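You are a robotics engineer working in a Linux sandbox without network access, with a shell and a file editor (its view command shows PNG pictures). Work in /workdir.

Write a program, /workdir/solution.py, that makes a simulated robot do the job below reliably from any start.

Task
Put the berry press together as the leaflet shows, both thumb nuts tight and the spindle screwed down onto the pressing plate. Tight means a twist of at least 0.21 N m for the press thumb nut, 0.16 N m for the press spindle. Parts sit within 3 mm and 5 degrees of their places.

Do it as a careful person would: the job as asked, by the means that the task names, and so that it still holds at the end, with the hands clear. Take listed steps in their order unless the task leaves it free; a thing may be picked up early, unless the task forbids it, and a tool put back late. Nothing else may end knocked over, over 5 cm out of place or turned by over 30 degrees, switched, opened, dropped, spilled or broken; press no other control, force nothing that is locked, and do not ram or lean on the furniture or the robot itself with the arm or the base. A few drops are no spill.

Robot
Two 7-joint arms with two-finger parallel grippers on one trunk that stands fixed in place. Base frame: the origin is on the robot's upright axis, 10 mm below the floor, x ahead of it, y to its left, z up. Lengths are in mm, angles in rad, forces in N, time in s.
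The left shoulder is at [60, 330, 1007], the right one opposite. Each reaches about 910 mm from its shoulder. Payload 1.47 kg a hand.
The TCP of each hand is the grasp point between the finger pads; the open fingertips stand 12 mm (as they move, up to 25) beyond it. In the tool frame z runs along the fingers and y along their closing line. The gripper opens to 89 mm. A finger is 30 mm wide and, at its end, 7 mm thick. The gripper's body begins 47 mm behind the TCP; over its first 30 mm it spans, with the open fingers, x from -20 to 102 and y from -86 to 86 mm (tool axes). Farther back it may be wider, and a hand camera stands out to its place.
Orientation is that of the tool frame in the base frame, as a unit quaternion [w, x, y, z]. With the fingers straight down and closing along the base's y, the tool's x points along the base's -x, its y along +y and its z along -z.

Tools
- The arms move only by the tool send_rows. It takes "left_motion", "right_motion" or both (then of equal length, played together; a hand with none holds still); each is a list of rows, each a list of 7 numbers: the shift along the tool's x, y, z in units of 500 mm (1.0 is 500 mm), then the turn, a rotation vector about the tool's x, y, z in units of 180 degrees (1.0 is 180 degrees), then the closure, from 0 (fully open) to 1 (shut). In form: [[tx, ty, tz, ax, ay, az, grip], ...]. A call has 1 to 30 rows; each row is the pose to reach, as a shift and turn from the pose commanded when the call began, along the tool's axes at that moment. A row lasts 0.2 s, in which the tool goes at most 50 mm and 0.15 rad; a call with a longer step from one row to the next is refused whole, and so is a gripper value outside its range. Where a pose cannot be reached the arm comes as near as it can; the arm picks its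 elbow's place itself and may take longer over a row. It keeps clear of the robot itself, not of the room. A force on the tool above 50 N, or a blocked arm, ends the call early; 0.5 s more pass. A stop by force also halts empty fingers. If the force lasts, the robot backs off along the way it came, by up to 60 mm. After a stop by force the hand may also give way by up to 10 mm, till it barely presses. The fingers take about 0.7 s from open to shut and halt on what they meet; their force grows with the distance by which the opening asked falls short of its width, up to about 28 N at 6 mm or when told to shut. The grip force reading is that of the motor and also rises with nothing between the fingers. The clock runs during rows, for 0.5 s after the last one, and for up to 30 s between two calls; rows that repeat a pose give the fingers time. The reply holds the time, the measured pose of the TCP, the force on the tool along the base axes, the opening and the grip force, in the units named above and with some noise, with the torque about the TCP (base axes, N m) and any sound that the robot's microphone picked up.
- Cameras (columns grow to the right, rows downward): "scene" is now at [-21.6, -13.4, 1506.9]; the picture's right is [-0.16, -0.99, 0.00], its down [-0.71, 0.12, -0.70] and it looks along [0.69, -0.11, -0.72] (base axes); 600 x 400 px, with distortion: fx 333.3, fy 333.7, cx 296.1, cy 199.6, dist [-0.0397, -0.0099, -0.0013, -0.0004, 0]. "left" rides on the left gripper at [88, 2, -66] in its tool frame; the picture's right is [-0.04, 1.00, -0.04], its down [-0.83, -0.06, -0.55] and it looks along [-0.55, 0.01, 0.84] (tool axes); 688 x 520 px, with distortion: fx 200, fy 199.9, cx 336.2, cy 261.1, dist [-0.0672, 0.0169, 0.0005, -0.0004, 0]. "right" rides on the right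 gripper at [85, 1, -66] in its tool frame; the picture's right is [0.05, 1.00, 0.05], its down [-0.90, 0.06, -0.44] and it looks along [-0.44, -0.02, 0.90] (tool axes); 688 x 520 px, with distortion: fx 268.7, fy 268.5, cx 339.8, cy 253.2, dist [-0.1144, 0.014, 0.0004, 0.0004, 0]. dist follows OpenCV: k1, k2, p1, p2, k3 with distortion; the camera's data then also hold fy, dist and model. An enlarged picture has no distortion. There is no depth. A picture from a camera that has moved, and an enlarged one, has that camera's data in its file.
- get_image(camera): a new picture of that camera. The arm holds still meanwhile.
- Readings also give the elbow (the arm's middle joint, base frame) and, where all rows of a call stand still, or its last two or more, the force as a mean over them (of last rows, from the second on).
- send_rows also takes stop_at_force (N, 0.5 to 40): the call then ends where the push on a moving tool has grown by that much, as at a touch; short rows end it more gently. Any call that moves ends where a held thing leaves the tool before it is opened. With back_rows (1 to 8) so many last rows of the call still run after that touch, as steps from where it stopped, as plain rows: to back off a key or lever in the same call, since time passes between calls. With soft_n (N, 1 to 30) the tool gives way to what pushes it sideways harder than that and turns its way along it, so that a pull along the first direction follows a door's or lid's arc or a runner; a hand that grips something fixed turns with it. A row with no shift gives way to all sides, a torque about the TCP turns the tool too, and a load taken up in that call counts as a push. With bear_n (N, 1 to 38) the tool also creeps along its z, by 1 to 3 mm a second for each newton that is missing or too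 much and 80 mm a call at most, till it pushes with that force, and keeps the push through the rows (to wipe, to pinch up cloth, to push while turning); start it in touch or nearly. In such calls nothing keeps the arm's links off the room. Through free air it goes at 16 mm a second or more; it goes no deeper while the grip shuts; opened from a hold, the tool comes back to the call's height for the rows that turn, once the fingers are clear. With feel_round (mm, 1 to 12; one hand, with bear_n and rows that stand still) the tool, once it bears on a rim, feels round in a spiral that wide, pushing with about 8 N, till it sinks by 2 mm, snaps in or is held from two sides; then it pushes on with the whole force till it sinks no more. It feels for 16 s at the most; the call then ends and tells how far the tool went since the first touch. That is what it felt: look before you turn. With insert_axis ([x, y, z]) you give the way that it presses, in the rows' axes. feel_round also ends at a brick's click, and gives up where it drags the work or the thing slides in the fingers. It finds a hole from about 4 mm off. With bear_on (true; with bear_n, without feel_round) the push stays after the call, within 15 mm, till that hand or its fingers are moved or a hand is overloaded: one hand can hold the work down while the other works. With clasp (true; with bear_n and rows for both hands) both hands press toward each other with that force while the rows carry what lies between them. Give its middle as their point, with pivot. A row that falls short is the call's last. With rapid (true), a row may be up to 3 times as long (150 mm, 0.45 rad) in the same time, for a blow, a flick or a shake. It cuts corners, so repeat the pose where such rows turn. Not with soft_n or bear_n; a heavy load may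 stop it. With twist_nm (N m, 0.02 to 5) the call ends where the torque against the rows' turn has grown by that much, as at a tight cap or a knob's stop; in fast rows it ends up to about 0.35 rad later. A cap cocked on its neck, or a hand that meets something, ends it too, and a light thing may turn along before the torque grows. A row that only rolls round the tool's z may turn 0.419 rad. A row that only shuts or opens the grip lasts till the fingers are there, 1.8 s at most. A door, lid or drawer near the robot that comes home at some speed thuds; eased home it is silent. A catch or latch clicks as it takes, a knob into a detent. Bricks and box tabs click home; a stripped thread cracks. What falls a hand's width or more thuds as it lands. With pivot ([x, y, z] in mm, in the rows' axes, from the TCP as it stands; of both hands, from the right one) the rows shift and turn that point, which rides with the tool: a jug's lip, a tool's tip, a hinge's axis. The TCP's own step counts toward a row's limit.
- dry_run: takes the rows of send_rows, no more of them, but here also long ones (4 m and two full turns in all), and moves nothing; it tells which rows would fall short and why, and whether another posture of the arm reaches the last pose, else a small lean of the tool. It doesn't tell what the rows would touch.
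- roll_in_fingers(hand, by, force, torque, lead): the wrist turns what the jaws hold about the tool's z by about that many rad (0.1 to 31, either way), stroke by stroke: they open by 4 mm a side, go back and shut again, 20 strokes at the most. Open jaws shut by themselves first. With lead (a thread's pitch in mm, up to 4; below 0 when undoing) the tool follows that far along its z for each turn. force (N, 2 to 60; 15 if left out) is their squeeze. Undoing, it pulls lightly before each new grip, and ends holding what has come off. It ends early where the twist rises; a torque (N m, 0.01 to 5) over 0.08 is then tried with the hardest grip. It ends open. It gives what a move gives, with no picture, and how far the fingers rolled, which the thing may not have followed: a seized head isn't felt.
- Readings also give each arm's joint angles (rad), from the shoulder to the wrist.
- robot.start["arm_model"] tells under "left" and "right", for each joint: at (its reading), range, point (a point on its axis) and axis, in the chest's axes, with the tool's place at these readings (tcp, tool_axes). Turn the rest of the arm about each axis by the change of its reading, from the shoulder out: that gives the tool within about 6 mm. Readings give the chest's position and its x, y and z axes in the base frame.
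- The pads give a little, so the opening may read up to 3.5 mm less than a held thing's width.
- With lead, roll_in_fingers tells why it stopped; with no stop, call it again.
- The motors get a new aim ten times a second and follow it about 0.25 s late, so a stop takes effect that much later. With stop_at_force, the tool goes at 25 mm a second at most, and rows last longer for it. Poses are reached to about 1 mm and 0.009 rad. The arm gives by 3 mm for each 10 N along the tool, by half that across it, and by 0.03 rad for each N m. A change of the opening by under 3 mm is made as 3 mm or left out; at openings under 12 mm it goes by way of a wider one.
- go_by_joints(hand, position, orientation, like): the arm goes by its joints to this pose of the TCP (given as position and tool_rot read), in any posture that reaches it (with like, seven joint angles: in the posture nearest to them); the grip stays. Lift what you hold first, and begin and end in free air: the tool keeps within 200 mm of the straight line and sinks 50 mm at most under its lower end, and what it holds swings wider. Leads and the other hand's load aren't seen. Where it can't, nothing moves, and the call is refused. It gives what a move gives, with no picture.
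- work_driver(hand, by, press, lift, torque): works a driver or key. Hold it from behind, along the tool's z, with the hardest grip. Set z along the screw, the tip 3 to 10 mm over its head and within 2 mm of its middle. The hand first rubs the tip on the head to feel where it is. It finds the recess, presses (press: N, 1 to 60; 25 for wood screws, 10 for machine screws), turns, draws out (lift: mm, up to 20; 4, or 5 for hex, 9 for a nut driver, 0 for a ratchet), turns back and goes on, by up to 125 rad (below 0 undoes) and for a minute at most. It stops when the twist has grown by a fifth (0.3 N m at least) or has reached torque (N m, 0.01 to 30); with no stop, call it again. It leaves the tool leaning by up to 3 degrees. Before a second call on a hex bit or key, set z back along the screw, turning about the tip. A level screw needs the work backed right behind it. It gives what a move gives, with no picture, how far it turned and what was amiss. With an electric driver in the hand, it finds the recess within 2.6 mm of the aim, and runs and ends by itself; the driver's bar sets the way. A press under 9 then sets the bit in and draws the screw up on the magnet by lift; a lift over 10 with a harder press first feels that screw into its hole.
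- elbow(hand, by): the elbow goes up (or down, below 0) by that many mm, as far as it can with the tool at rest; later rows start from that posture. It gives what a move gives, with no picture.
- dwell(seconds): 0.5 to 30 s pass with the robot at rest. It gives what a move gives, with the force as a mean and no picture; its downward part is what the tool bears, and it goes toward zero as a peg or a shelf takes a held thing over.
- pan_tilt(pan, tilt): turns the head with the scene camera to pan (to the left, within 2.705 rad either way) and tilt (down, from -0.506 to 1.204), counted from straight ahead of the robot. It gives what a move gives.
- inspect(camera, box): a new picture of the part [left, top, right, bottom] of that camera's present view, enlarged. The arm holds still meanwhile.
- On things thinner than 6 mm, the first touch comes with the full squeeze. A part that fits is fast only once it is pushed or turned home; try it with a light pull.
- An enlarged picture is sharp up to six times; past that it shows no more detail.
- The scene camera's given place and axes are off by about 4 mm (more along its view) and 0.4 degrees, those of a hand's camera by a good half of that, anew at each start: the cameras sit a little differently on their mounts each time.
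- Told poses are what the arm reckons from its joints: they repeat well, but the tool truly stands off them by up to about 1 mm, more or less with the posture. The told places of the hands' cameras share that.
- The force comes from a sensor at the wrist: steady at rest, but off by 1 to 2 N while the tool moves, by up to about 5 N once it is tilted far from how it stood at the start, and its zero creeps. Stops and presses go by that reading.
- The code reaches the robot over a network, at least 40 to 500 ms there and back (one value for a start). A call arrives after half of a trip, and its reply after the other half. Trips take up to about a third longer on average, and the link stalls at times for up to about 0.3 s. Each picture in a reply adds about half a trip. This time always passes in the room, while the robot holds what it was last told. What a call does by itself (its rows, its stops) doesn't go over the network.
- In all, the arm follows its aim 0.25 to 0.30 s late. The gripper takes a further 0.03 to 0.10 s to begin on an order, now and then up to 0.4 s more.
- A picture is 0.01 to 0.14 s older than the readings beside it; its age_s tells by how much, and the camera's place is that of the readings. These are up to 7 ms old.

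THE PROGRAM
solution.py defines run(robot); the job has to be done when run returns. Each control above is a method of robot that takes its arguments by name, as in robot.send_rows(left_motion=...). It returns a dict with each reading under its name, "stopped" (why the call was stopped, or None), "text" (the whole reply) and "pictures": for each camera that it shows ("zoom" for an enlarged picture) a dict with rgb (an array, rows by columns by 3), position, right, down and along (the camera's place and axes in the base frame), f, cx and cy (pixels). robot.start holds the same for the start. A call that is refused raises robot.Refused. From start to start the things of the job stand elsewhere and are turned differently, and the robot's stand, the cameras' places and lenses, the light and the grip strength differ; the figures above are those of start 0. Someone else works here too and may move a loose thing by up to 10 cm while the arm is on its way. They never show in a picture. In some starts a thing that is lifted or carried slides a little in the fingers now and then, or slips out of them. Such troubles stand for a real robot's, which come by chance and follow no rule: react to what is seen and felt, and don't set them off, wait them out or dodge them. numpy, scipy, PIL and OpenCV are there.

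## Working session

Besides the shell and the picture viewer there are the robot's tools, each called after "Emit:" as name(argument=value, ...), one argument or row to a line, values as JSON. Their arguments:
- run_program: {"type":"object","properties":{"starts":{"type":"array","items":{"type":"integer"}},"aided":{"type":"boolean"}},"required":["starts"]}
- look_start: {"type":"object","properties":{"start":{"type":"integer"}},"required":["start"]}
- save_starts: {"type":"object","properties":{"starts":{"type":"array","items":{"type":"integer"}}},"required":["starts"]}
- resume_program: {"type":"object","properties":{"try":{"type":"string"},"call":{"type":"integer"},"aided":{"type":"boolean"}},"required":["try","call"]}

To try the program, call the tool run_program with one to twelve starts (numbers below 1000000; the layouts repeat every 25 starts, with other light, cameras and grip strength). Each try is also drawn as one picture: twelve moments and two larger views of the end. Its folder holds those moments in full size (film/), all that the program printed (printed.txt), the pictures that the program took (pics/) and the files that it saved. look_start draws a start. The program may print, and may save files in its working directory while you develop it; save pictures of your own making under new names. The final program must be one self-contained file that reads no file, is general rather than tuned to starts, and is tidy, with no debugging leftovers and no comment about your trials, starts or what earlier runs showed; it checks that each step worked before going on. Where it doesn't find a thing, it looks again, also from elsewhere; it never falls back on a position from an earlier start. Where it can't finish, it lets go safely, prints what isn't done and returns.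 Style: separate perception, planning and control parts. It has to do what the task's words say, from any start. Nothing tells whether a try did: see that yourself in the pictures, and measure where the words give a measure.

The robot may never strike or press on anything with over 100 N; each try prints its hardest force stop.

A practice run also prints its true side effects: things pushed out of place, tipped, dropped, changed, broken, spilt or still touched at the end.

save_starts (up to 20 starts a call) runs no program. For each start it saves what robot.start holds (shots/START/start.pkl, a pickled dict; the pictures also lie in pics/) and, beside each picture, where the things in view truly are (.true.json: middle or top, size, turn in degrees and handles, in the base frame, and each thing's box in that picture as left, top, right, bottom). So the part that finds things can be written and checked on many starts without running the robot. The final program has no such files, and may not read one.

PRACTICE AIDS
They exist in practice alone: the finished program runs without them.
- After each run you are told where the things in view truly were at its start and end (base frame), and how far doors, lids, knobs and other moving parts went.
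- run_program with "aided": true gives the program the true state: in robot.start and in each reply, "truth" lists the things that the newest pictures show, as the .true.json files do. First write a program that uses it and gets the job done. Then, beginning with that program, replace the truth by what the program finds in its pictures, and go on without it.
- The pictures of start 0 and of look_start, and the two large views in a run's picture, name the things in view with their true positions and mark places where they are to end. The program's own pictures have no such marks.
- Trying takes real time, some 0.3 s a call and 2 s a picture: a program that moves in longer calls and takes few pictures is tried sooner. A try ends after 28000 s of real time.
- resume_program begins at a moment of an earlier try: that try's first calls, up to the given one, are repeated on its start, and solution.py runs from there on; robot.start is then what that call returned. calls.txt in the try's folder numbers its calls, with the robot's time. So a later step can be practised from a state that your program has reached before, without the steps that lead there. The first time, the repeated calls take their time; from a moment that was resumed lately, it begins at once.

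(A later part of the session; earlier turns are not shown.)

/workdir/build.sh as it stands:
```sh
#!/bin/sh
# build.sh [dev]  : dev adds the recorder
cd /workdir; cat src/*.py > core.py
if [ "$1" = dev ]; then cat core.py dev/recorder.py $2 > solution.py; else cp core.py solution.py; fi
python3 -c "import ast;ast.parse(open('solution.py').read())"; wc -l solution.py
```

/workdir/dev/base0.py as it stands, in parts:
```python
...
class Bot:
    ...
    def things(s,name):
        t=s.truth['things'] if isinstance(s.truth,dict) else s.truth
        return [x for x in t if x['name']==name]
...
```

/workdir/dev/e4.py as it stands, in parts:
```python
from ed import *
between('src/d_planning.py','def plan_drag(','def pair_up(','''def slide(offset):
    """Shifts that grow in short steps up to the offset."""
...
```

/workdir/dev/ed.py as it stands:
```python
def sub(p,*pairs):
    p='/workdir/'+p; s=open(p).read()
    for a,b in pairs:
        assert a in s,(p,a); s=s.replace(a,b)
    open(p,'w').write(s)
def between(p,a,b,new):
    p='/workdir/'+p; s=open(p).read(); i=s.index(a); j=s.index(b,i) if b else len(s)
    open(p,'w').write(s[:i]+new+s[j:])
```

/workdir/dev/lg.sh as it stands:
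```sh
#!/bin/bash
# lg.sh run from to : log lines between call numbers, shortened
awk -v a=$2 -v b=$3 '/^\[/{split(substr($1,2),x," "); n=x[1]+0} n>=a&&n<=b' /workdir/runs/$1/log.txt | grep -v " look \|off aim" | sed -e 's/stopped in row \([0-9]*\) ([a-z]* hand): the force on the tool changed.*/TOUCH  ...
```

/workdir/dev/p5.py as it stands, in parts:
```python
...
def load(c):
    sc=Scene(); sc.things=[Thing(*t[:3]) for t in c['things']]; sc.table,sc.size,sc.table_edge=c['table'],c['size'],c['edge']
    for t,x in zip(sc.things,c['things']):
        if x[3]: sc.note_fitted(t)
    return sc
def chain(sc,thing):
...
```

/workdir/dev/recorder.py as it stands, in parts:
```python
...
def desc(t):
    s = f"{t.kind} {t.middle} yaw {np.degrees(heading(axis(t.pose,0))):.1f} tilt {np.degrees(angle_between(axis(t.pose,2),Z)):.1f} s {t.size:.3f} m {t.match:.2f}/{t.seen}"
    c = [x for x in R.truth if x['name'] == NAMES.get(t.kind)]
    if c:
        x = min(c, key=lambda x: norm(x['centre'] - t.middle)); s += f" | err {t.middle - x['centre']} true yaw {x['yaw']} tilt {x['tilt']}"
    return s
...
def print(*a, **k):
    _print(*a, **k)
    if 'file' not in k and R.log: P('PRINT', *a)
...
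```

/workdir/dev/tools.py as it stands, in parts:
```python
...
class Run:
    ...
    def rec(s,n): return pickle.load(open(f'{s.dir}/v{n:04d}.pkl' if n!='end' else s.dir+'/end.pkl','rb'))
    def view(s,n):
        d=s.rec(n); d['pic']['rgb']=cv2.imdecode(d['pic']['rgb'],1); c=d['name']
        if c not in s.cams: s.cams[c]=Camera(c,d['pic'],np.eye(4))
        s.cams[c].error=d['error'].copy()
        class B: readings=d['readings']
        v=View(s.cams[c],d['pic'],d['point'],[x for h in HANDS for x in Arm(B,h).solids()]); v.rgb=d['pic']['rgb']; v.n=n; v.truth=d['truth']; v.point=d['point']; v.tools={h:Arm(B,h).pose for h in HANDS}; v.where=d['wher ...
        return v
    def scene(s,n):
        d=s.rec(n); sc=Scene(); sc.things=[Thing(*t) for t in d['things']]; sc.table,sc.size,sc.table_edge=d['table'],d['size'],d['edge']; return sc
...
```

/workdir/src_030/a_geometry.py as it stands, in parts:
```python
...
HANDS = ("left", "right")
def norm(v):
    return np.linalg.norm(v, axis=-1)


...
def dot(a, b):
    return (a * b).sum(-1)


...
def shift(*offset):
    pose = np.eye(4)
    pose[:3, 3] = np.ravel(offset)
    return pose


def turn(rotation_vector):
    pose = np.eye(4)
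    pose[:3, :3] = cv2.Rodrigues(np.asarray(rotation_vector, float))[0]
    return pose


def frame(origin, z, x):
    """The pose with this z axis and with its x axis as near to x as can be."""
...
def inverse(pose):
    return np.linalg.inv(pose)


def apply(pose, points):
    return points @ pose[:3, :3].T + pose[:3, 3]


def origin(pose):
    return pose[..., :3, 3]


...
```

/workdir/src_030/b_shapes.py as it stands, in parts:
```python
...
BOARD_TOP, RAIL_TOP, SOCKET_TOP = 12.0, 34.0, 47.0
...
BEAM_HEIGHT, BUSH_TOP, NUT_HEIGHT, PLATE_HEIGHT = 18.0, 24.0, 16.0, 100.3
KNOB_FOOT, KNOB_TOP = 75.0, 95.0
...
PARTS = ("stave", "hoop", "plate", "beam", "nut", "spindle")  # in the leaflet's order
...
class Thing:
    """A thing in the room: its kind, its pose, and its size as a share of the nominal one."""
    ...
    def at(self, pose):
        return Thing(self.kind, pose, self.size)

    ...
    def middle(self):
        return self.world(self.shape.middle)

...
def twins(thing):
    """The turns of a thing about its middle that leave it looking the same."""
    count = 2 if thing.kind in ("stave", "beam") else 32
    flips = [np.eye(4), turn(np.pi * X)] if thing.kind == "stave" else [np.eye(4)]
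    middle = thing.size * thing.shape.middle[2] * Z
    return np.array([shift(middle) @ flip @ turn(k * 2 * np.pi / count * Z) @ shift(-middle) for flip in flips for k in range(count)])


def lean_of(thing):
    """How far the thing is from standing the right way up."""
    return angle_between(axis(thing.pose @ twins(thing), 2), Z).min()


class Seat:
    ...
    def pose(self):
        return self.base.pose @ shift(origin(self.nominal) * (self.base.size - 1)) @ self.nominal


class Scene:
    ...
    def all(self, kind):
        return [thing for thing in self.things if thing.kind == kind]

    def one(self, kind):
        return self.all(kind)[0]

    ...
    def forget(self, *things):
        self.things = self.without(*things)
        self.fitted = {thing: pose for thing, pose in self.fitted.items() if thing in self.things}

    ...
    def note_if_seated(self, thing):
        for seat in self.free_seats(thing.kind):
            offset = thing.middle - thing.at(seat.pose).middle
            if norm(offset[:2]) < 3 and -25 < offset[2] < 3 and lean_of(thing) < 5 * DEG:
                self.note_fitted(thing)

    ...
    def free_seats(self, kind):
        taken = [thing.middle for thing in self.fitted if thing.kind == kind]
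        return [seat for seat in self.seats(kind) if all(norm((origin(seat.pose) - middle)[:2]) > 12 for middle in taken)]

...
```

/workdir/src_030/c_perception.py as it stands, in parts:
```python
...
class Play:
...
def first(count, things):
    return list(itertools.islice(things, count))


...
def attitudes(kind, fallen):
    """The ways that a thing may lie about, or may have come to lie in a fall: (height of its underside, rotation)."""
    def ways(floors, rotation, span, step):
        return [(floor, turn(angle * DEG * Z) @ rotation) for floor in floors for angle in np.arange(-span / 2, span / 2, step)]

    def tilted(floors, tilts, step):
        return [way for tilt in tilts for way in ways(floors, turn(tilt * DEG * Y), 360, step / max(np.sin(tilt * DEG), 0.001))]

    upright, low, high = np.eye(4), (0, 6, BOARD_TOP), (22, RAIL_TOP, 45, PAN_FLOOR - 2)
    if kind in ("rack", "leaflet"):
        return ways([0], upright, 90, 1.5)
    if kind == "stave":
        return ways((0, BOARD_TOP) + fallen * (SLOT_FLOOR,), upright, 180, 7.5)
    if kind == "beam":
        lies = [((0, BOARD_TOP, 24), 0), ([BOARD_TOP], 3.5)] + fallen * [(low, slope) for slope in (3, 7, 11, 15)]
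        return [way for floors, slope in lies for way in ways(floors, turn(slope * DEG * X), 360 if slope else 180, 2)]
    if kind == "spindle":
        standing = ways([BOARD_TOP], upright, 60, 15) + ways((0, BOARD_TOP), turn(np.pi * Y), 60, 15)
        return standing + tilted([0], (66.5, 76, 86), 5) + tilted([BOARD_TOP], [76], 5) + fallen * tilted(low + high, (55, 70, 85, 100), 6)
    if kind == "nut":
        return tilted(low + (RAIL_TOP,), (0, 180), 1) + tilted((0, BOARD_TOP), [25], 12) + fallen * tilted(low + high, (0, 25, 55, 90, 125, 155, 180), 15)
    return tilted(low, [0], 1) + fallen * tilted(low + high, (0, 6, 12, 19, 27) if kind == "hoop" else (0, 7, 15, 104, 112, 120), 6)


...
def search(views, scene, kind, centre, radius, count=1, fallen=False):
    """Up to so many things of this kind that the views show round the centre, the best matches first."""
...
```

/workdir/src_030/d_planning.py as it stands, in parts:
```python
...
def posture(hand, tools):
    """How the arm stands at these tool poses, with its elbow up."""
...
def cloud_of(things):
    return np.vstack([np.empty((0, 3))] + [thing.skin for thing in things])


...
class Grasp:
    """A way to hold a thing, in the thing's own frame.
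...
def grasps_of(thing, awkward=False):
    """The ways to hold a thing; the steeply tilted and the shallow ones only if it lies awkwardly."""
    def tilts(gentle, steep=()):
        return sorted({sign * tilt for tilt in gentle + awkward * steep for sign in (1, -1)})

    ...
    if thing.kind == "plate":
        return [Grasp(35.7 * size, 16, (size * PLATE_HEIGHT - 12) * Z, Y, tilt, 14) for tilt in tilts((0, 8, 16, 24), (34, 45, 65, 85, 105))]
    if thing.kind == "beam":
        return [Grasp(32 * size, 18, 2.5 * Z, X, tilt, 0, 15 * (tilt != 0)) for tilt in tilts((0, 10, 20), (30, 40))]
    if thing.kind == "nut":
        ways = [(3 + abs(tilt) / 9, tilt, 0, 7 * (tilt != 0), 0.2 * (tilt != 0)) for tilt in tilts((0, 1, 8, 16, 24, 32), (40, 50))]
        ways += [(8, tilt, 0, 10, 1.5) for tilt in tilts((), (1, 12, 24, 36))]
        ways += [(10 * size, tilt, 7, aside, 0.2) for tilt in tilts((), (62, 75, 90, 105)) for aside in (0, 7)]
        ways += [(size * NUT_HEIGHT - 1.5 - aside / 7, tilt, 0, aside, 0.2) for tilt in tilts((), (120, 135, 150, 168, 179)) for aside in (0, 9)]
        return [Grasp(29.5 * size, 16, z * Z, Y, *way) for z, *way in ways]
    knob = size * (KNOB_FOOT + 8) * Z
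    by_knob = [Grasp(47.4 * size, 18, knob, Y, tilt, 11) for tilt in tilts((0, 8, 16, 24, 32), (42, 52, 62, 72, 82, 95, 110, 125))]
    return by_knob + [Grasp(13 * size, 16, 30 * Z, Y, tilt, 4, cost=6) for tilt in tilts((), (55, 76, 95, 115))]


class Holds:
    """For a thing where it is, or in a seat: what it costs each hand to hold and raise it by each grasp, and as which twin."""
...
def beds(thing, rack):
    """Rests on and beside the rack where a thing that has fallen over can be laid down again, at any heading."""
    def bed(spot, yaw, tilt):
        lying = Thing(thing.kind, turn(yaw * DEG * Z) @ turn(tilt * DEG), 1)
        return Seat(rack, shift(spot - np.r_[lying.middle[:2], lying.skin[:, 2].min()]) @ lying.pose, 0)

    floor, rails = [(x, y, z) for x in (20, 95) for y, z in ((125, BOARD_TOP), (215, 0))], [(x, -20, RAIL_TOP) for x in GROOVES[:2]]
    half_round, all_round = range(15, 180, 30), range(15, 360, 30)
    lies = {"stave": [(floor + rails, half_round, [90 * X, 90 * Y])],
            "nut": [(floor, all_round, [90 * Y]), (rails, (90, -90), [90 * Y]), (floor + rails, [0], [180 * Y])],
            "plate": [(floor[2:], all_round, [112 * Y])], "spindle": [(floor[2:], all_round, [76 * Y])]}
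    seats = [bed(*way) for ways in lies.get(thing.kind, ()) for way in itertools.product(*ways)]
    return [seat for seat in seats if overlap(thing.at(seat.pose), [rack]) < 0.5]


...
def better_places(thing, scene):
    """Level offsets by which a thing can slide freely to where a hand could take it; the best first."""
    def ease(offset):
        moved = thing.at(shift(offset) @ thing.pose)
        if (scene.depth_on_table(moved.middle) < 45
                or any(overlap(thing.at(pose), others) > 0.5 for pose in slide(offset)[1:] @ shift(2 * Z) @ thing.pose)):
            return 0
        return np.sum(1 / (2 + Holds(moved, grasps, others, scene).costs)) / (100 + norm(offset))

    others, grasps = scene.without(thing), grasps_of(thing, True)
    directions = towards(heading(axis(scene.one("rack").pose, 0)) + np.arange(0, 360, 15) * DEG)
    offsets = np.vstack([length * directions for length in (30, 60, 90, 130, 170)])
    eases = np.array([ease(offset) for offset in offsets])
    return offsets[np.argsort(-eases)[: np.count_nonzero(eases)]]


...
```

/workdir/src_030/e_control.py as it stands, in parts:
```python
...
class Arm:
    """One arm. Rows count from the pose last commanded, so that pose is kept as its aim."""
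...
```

```bash
cd /workdir/dev; python3 - <<'EOF'
from ed import *
sub('src/c_perception.py',
('''        return standing + tilted([0], (66.5, 76, 86), 5) + tilted([BOARD_TOP], [76], 5) + fallen * tilted(low + high, (55, 70, 85, 100), 6)
''','''        lying = tilted([0], (66.5, 76, 86, 100), 5) + tilted([BOARD_TOP], (76, 92), 5)
        return standing + lying + fallen * tilted(low + high, (55, 70, 85, 100), 6)
'''))
sub('src/d_planning.py',
('''    return by_knob + [''','''    by_knob += [Grasp(47.4 * size, 18, (size * KNOB_TOP - 2.5) * Z, Y, tilt, 0, 14) for tilt in tilts((), (125, 133, 141))]
    return by_knob + ['''),
('''            "plate": [(floor[2:], all_round, [112 * Y])], "spindle": [(floor[2:], all_round, [76 * Y])]}''',
'''            "plate": [(floor[2:], all_round, [112 * Y])],
            "spindle": [(floor[2:], all_round, [76 * Y]), (floor, [0], [180 * Y])]}'''),
('''        return np.sum(1 / (2 + Holds(moved, grasps, others, scene).costs)) / (100 + norm(offset))
''','''        return np.sum(1 / (2 + Holds(moved, grasps, others, scene).costs)) / (50 + norm(offset)) ** 0.7
'''),
('''[: np.count_nonzero(eases)]]''','''[: np.sum(eases > ease(0 * Z))]]'''),
('''slide freely to where a hand could take it; the best first.''','''slide freely to where it is easier to take; the best first.'''))
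EOF
cd ..; ./build.sh; cd dev; cat > t7.py <<'EOF'
from p5 import *
r=Run('030_start17')
for ns in ((76,78,80),(93,95,97),(99,101,103)):
    v=[r.view(n) for n in ns]; sc=r.scene(ns[-1]); t0=time.time(); f=search(v,sc,'spindle',v[0].point,160); print([desc(t) for t in f],time.time()-t0)
    if ns[0]==76: first_=f[0]
v=[r.view(n) for n in (443,445,447,449)]; sc=r.scene(449); up=search(v,sc,'spindle',v[0].point,160)[0]
for k in PARTS:
    for t in sc.all(k): sc.note_if_seated(t)
for t in [first_,up]+[up.at(shift(np.r_[p-up.middle[:2],0])@up.pose) for p in np.array([(650,290),(560,260),(780,260)])]:
    sc.forget(*sc.all('spindle')); sc.things.append(t); print(t.middle,chain(sc,t)[1],flush=True)
EOF
python3 t7.py
```

```text
1966 solution.py
['spindle [755.8 135.8 778.9] yaw 96.8 tilt 91.1 s 0.921 m 0.65/481'] 4.416324853897095
['spindle [756.1 137.6 779.1] yaw 99.2 tilt 92.2 s 0.921 m 0.64/454'] 3.977898359298706
['spindle [755.5 135.  778.6] yaw 97.2 tilt 91.1 s 0.921 m 0.64/363'] 7.245600700378418
[755.8 135.8 778.9] l-110w44(19/36)>76 c12 [1s]  r-16w44(60/16)>0 c5 [1s]
[828.8 115.8 788.7] l-115w12(65/65)>180 c50 [6s]  l-95w12(85/19)>76 c29 [6s]  l32w44(44/32)>0 c3 [1s]
[650.  290.  788.7] l-95w12(85/19)>76 c29 [6s]  l32w44(44/32)>0 c3 [1s]
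[560.  260.  788.7] l-95w12(85/19)>76 c29 [6s]  l32w44(44/32)>0 c3 [1s]
[780.  260.  788.7] l-95w12(85/19)>76 c29 [6s]  l32w44(44/32)>0 c3 [1s]
```

```bash
cd /workdir; grep "PRINT\|plan_move" runs/030_start14/log.txt | sed 's/ s 0.9[0-9]*//' | cut -c1-150 | tail -22; n=$(grep "is stuck" runs/030_start14/log.txt | sed 's/\[\([0-9]*\).*/\1/'); dev/lg.sh 030_start14 $((n-12)) $n 150
```

```text
[356 598s] plan_move 0.1s stave [569.4  -3.6 804.1] yaw 78.1 tilt 0.2 m 0.54/243 -> right tilt 0 w 10 goal [ 501.8 -316.9  785. ] on pan
[377 626s] plan_move 0.3s hoop [ 553.3 -709.8  762.9] yaw -180.0 tilt 0.5 m 0.82/348 -> right tilt 0 w 20 goal [ 544.2 -274.7  865.7] on pan
[402 662s] plan_move 0.1s plate [ 575.  -543.   800.2] yaw 180.0 tilt 0.4 m 0.76/338 -> right tilt 0 w 34 goal [ 543.2 -274.6  803.2] on pan
[417 685s] PRINT the plate slipped out of the right hand; looking again
[462 846s] plan_move 1.6s plate [ 732.6 -447.3  778.5] yaw -23.5 tilt 112.2 m 0.75/407 NONE
[476 902s] plan_move 1.7s plate [ 731.7 -446.7  778.3] yaw -23.5 tilt 111.7 m 0.75/348 -> right tilt -105 w 34 goal [713.5  31.3 806.9] on rack
[500 965s] PRINT the plate isn't where it should be; looking again
[520 1004s] plan_move 0.9s plate [682.6  58.8 791.8] yaw -17.0 tilt 111.9 m 0.72/345 -> right tilt -45 w 34 goal [ 544.3 -275.6  803.2] on pan
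[551 1095s] plan_move 0.0s beam [ 455.6 -629.   774.9] yaw 174.9 tilt 0.1 m 0.91/519 -> right tilt 0 w 31 goal [ 543.  -275.2  906.5] on pan
[577 1134s] plan_move 0.3s nut [724.  103.7 755.5] yaw 180.0 tilt 0.7 m 0.75/255 -> left tilt 16 w 28 goal [ 583.8 -185.4  934.2] on pan
[584 1149s] PRINT the nut isn't where it should be; looking again
[605 1192s] plan_move 0.3s nut [670.7 111.2 755.6] yaw 180.0 tilt 0.4 m 0.82/250 -> left tilt 24 w 28 goal [ 584.4 -183.8  934.2] on pan
[615 1214s] PRINT the nut slipped out of the left hand; looking again
[642 1275s] plan_move 0.3s nut [669.9 111.  755.9] yaw 180.0 tilt 0.6 m 0.81/250 -> left tilt 24 w 28 goal [ 584.6 -183.9  934.2] on pan
[680 1504s] plan_move 0.1s nut [636.2 142.5 755.3] yaw 180.0 tilt 0.6 m 0.81/187 -> right tilt 16 w 28 goal [ 504.  -368.7  934. ] on pan
[714 1712s] plan_move 5.5s spindle [777.9 -13.  774.1] yaw -38.6 tilt 75.6 m 0.75/328 NONE
[724 1736s] plan_move 5.5s spindle [778.9 -12.5 772.3] yaw -37.8 tilt 75.8 m 0.69/609 NONE
[745 1806s] plan_move 0.6s spindle [ 754.3 -125.3  772.8] yaw -28.2 tilt 76.0 m 0.66/619 -> right tilt -62 w 45 goal [ 543.8 -275.1  920.6] on beam
[775 1874s] plan_move 0.1s spindle [ 542.7 -275.5  962.5] yaw -12.1 tilt 1.0 m 0.49/241 -> right tilt 0 w 45 goal [ 544.2 -277.9  920.6] on beam
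[787 1894s] PRINT the spindle is stuck; looking again
[824 2064s] PRINT The press is together, with the nuts and the spindle tight.
[825 2064s] PRINT real 3280s cpu 386s
[775 1874s] refit 0.5s [773, 774, 775]
 spindle [ 542.7 -275.5 962.5] yaw -12.1 tilt 1.0 s 0.959 m 0.49/241
 beam [ 544.2 -277.9 919.4] yaw -23.1 tilt 0.2 s 0.959 m 0.70/226
[775 1874s] plan_move 0.1s spindle [ 542.7 -275.5 962.5] yaw -12.1 tilt 1.0 s 0.959 m 0.49/241 -> right tilt 0 w 45 goal [ 544.2 -277.9 920.6] on beam
[776 1880s] s right 20 [538.3, -267.6, 1051.3] F [-1.0, 0.1, 0.1] gap 63.6 
[777 1882s] s right 6 [542.8, -276.8, 1051.2] F [-0.2, -0.4, -0.1] gap 63.6 
[780 1882s] refit 0.0s [778, 779, 780]
 spindle [ 542.6 -275.6 962.4] yaw -12.3 tilt 0.1 s 0.959 m 0.68/401
[781 1884s] s right 2 {8} [543.5, -275.4, 1050.9] F [-0.3, -0.2, -0.1] gap 63.6 
[782 1885s] s right 2 {8} [542.3, -275.8, 1051.0] F [-0.5, -0.5, -0.1] gap 63.6 
[783 1888s] s right 9 {5} [542.7, -276.5, 1009.0] F [-0.2, -0.1, -0.2] gap 63.6 
[784 1890s] s right 2 [542.8, -276.4, 1009.1] F [-0.2, -0.3, -0.2] gap 45.2 
[785 1891s] s right 7 {10} [542.8, -276.4, 1009.1] F [0.6, -0.1, 0.0] gap 45.2 TOUCH 3
[786 1892s] s right 2 [542.8, -276.4, 1009.1] F [-0.3, -0.2, 0.0] gap 62.9 
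[787 1894s] s right 5 [543.2, -276.4, 1051.0] F [-0.2, -0.5, -0.1] gap 62.9 
[787 1894s] PRINT the spindle is stuck; looking again
```

```bash
cd /workdir/dev; cat > t8.py <<'EOF'
from p5 import *
def show(H): return ' '.join(f"{HANDS[h][0]}{g.tilt}/{g.width:.0f}:{H.costs[h,k]:.0f}" for h in (0,1) for k,g in enumerate(H.grasps) if np.isfinite(H.costs[h,k]))
def setup(name,ns):
    r=Run(name); v=[r.view(n) for n in ns]; sc=r.scene(ns[-1]); sc.forget(*sc.all('spindle')); t=search(v,sc,'spindle',v[0].point,160)[0]
    for k in PARTS:
        for x in sc.all(k): sc.note_if_seated(x)
    return sc,t
sc,up=setup('030_start17',(443,445,447,449)); G=grasps_of(up,True); rack=sc.one('rack')
print('far',show(Holds(up,G,sc.things,sc)))
for b in beds(up,rack)[::3]: print(origin(b.pose),round(np.degrees(lean_of(up.at(b.pose)))),show(Holds(up,[g for g in G if abs(g.tilt)>94],sc.things,sc,b)))
r=Run('030_start14'); sc,t=setup('030_start14',[n for n in r.ns if n<=724][-4:]); print(desc(t))
print(show(Holds(t,G,sc.things,sc))); print('seat',show(Holds(t,G,sc.things,sc,sc.free_seats('spindle')[0])))
core.forearm_is_clear=lambda *a:True; print(show(Holds(t,G,sc.things,sc))); core.STAND_OFF=0;  print(show(Holds(t,G,sc.things,sc)))
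EOF
python3 t8.py
```

```text
far l-115/12:10
[623.  173.2 762.1] 76 l-110/44:4 l-95/44:3 l95/44:3 l110/44:4 l125/44:4 l-125/44:4 l125/44:4 l133/44:4 l141/44:6 l-95/12:9 l95/12:9 r-110/44:4 r110/44:3 r125/44:4 r-125/44:4 r125/44:4 r133/44:3 r141/44:4 r-95/12:10 r95/12:10
[674.7 142.7 762.1] 76 l-110/44:3 l-95/44:2 l95/44:3 l110/44:3 l-95/12:9 l95/12:9 r125/44:4
[705.3 194.4 762.1] 76 l-95/44:3
[653.6 224.9 762.1] 76 l-110/44:4 l-95/44:4 l95/44:4 l110/44:4 l-125/44:3 l125/44:3 l133/44:3 l141/44:4 l-95/12:9 l95/12:9
[623.8 256.2 751. ] 76 l-110/44:3 l-95/44:3 l95/44:2 l110/44:3 l-125/44:3 l125/44:3 l133/44:4
[675.5 225.6 751. ] 76 l-110/44:2 l-95/44:2 l95/44:2 l110/44:3 l125/44:3 l-125/44:6 l125/44:3 l133/44:4 l141/44:5 l-95/12:8 l95/12:8
[706.1 277.3 751. ] 76 l-95/44:2 l95/44:3 l-95/12:9
[654.4 307.9 751. ] 76 l-110/44:2 l-95/44:2 l95/44:2 l110/44:2 l125/44:3 l-125/44:3 l125/44:3 l133/44:3 l141/44:4 l-95/12:8 l95/12:8
[595.  184.5 844.4] 180 l-115/12:10 l-95/12:17 r-115/12:10 r-95/12:17
[665.  266.8 833.4] 180 l-115/12:10 l-95/12:17 r-115/12:10
spindle [778.9 -12.5 772.3] yaw -37.8 tilt 75.8 s 0.959 m 0.71/608
l125/44:4
seat l-82/44:9 l-72/44:5 l-62/44:3 l-52/44:3 l-42/44:2 l-32/44:2 l32/44:1 l42/44:2 l52/44:3 l62/44:3 l72/44:5 l82/44:9 l95/44:17 l-95/12:23 l-76/12:13 l-55/12:9 l55/12:9 l76/12:13 l95/12:23 r-82/44:9 r-72/44:5 r-62/44:3 r-52/44:3 r-42/44:2 r-32/44:1 r-24/44:1 r-16/44:1 r-8/44:0 r0/44:0 r8/44:0 r16/44:1 r24/44:1 r32/44:1 r42/44:2 r52/44:3 r62/44:4 r72/44:6 r82/44:9 r95/44:17 r110/44:29 r125/44:45 r-95/12:23 r-76/12:13 r-55/12:9 r55/12:9 r76/12:14 r95/12:23
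l125/44:4 r-72/44:3 r-62/44:3 r-52/44:2 r-42/44:2 r-32/44:2 r-24/44:2 r-16/44:4 r32/44:2 r42/44:2 r52/44:3 r62/44:3 r72/44:3
l125/44:4 r-72/44:3 r-62/44:3 r-52/44:2 r-42/44:2 r-32/44:2 r-24/44:2 r-16/44:4 r32/44:2 r42/44:2 r52/44:3 r62/44:3 r72/44:3
```

```bash
cd /workdir/dev; cat > t9.py <<'EOF'
from p5 import *
S=pickle.load(open('../shots/108/start.pkl','rb'))
def fk(h,q):
    m=S['arm_model'][h]; J=m['joints'] if 'joints' in m else m; T=np.eye(4); out=[]
    for j,a in zip(J,q):
        p,ax=np.array(j['point'],float),np.array(j['axis'],float); out.append((apply(T,p)+S['chest position'],T[:3,:3]@ax)); T=T@shift(p)@turn(ax*(a-j['at']))@shift(-p)
    return out
if __name__=='__main__':
    r=Run('027_start83'); d=r.rec(503); sc=r.scene(503); o=fk('right',d['readings']['right_joint angles'])
    np.set_printoptions(precision=2)
    for p,a in o: print(p,a)
    cloud=cloud_of(sc.things); p,a=o[4]; p6,a6=o[5]; w=p+a*dot(p6-p,a); F=frame(w,a,a6); q=apply(inverse(F),cloud); print('wrist',w)
    k=np.argsort(norm(q))[:2]; print(q[k],cloud[k])
    r=Run('030_start14'); ns=[n for n in r.ns if n<=724][-4:]; v=[r.view(n) for n in ns]; sc=r.scene(ns[-1]); sc.forget(*sc.all('spindle')); t=search(v,sc,'spindle',v[0].point,160)[0]
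    core.forearm_is_clear=lambda *a:True; H=Holds(t,grasps_of(t,True),sc.things,sc); cloud=cloud_of(sc.things)
    for (h,g),tw in H.twins.items():
        T=t.pose@tw@H.grasps[g].pose; a=posture(HANDS[h],T); q=apply(inverse(frame(a.wrist,-a.forearm,Z)),cloud); dd=norm(q-np.clip(q[:,2:],0,350)*Z); print(h,H.grasps[g].tilt,a.wrist,q[dd.argmin()],dd.min().round())
    # how far the true wrist / forearm lie from the model in all runs
    E=[]
    for name in sorted(glob.glob('../runs/030_*'))[:6]:
        r=Run(name[8:])
        for n in r.ns[25::3]:
            d=r.rec(n)
            class B: readings=d['readings']
            for h in HANDS:
                T=Arm(B,h).pose
                if T[2,3]>1000: continue
                a=posture(h,T); o=fk(h,d['readings'][h+'_joint angles']); p,ax=o[4]; w=p+ax*dot(o[5][0]-p,ax); ax=ax*np.sign(dot(ax,a.forearm))
                E.append((norm(w-a.wrist),norm(w-200*ax-a.wrist+200*a.forearm),(w-200*ax-a.wrist+200*a.forearm)[2]))
    print(np.percentile(E,[0,5,50,95,100],axis=0))
EOF
python3 t9.py
```

```text
Traceback (most recent call last):
  File "/workdir/dev/t9.py", line 9, in <module>
    r=Run('027_start83'); d=r.rec(503); sc=r.scene(503); o=fk('right',d['readings']['right_joint angles'])
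                                                           ~~^^^^^^^^^^^^^^^^^^^^^^^^^^^^^^^^^^^^^^^^^^^^^
  File "/workdir/dev/t9.py", line 6, in fk
    p,ax=np.array(j['point'],float),np.array(j['axis'],float); out.append((apply(T,p)+S['chest position'],T[:3,:3]@ax)); T=T@shift(p)@turn(ax*(a-j['at']))@shift(-p)
                  ~^^^^^^^^^
TypeError: string indices must be integers, not 'str'
```

```bash
cd /workdir/dev; sed -i "s/J=m\['joints'\] if 'joints' in m else m/J=[dict(point=p,axis=x,at=a) for p,x,a in zip(m['point'],m['axis'],m['at'])]/" t9.py; python3 t9.py
```

```text
[  60.2 -329.9 1007. ] [0. 0. 1.]
[  60.2 -329.9 1007. ] [-0.37  0.93  0.  ]
[ 298.23 -235.58 1149.53] [0.81 0.32 0.49]
[ 318.01 -217.37 1104.41] [-0.45  0.88  0.16]
[ 615.03  -51.49 1017.58] [ 0.76  0.47 -0.45]
[ 615.03  -51.49 1017.58] [-0.09  0.76  0.64]
[681.61  19.61 942.1 ] [-0.09  0.63 -0.77]
wrist [ 615.03  -51.49 1017.58]
[[-73.14 -34.61   4.  ]
 [-73.14 -34.61   4.  ]] [[602.13 -89.87 947.41]
 [602.13 -89.87 947.41]]
0 -125 [654.29 146.57 956.44] [-168.76  -60.71 -111.1 ] 211.0
0 125 [654.29 146.57 956.44] [-168.76  -60.71 -111.1 ] 211.0
1 -72 [ 617.6   -71.79 1004.67] [-90.17 -74.11  27.45] 117.0
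1 -62 [ 635.54 -106.61 1008.59] [-90.75 -43.31  23.15] 101.0
1 -52 [ 619.98 -127.27  991.83] [-65.97 -30.64   4.  ] 73.0
1 -42 [ 639.31 -159.39  988.99] [-66.06  -4.6   11.2 ] 66.0
1 -32 [ 630.93 -174.09  974.48] [-47.59   3.67   5.93] 48.0
1 -24 [ 628.25 -188.53  961.87] [-35.18  10.83   8.66] 37.0
1 32 [ 630.93 -174.09  974.48] [-47.59   3.67   5.93] 48.0
1 42 [ 639.31 -159.39  988.99] [-66.06  -4.6   11.2 ] 66.0
1 52 [ 619.98 -127.27  991.83] [-65.97 -30.64   4.  ] 73.0
1 62 [ 635.54 -106.61 1008.59] [-90.75 -43.31  23.15] 101.0
1 72 [ 617.6   -71.79 1004.67] [-90.17 -74.11  27.45] 117.0
[[  0.07   0.12 -99.68]
 [  0.58   0.85 -29.35]
 [  7.86  26.05  -1.89]
 [ 29.44  96.3    0.12]
 [ 67.09 189.08   0.52]]
```

```bash
cd /workdir/dev; python3 - <<'EOF'
from ed import *
sub('src/d_planning.py',
('(size * KNOB_TOP - 2.5) * Z, Y, tilt, 0, 14)','(size * KNOB_TOP - 3.5) * Z, Y, tilt, 0, -13)'),
('''        ways += [(size * NUT_HEIGHT - 1.5 - aside / 7, tilt, 0, aside, 0.2) for tilt in tilts((), (120, 135, 150, 168, 179)) for aside in (0, 9)]
''','''        ways += [(size * NUT_HEIGHT - depth, tilt, 0, aside, 0.2) for tilt in tilts((), (120, 135, 150, 168, 179))
                 for depth, aside in ((1.5, 0), (2.8, 9), (4.5, -10))]
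'''))
EOF
cd ..; ./build.sh; cd dev; cat >> t7.py <<'EOF'
sc.forget(*sc.all('spindle')); n=sc.all('nut')[0]
for p in ((650,290),(560,260),(780,260)):
    sc.forget(n); n=Thing('nut',shift(*p,sc.table+16*sc.size)@turn(np.pi*Y),sc.size); sc.things.append(n); print(n.middle,chain(sc,n)[1],flush=True)
EOF
python3 t7.py | tail -8
```

```text
1967 solution.py
[755.8 135.8 778.9] l-110w44(19/36)>76 c12 [2s]  r-16w44(60/16)>0 c5 [1s]
[828.8 115.8 788.7] l-141w44(38/39)>180 c35 [6s]  l-95w12(85/19)>76 c29 [6s]  l32w44(44/32)>0 c3 [1s]
[650.  290.  788.7] l-95w12(85/19)>76 c29 [6s]  l32w44(44/32)>0 c3 [1s]
[560.  260.  788.7] l-95w12(85/19)>76 c29 [6s]  l32w44(44/32)>0 c3 [1s]
[780.  260.  788.7] l-95w12(85/19)>76 c29 [6s]  l32w44(44/32)>0 c3 [1s]
[650.  290.  753.2] l179w27(1/1)>180 c22 [20s]  l-120w27(60/30)>90 c16 [23s]  l-62w27(28/62)>0 c8 [4s]
[560.  260.  753.2] l179w27(1/1)>180 c22 [20s]  l-120w27(60/30)>90 c16 [22s]  l-75w27(15/75)>0 c9 [4s]
[780.  260.  753.2] l-168w27(12/12)>180 c22 [20s]  l-120w27(60/30)>90 c16 [22s]  l-62w27(28/62)>0 c8 [4s]
```

```bash
cd /workdir && ls && cat build.sh && wc -l src/*.py && grep -n "note_if_seated" -r src
```

```text
build.sh
core.py
dev
mont.py
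pics
runs
shots
solution.py
src
src_026
src_030
start0
v
#!/bin/sh
# build.sh [dev]  : dev adds the recorder
cd /workdir; cat src/*.py > core.py
if [ "$1" = dev ]; then cat core.py dev/recorder.py $2 > solution.py; else cp core.py solution.py; fi
python3 -c "import ast;ast.parse(open('solution.py').read())"; wc -l solution.py
   152 src/a_geometry.py
   305 src/b_shapes.py
   468 src/c_perception.py
   411 src/d_planning.py
   188 src/e_control.py
   443 src/f_job.py
  1967 total
src/b_shapes.py:250:    def note_if_seated(self, thing):
src/f_job.py:139:            scene.note_if_seated(thing)
src/f_job.py:375:        self.scene.note_if_seated(thing)
```

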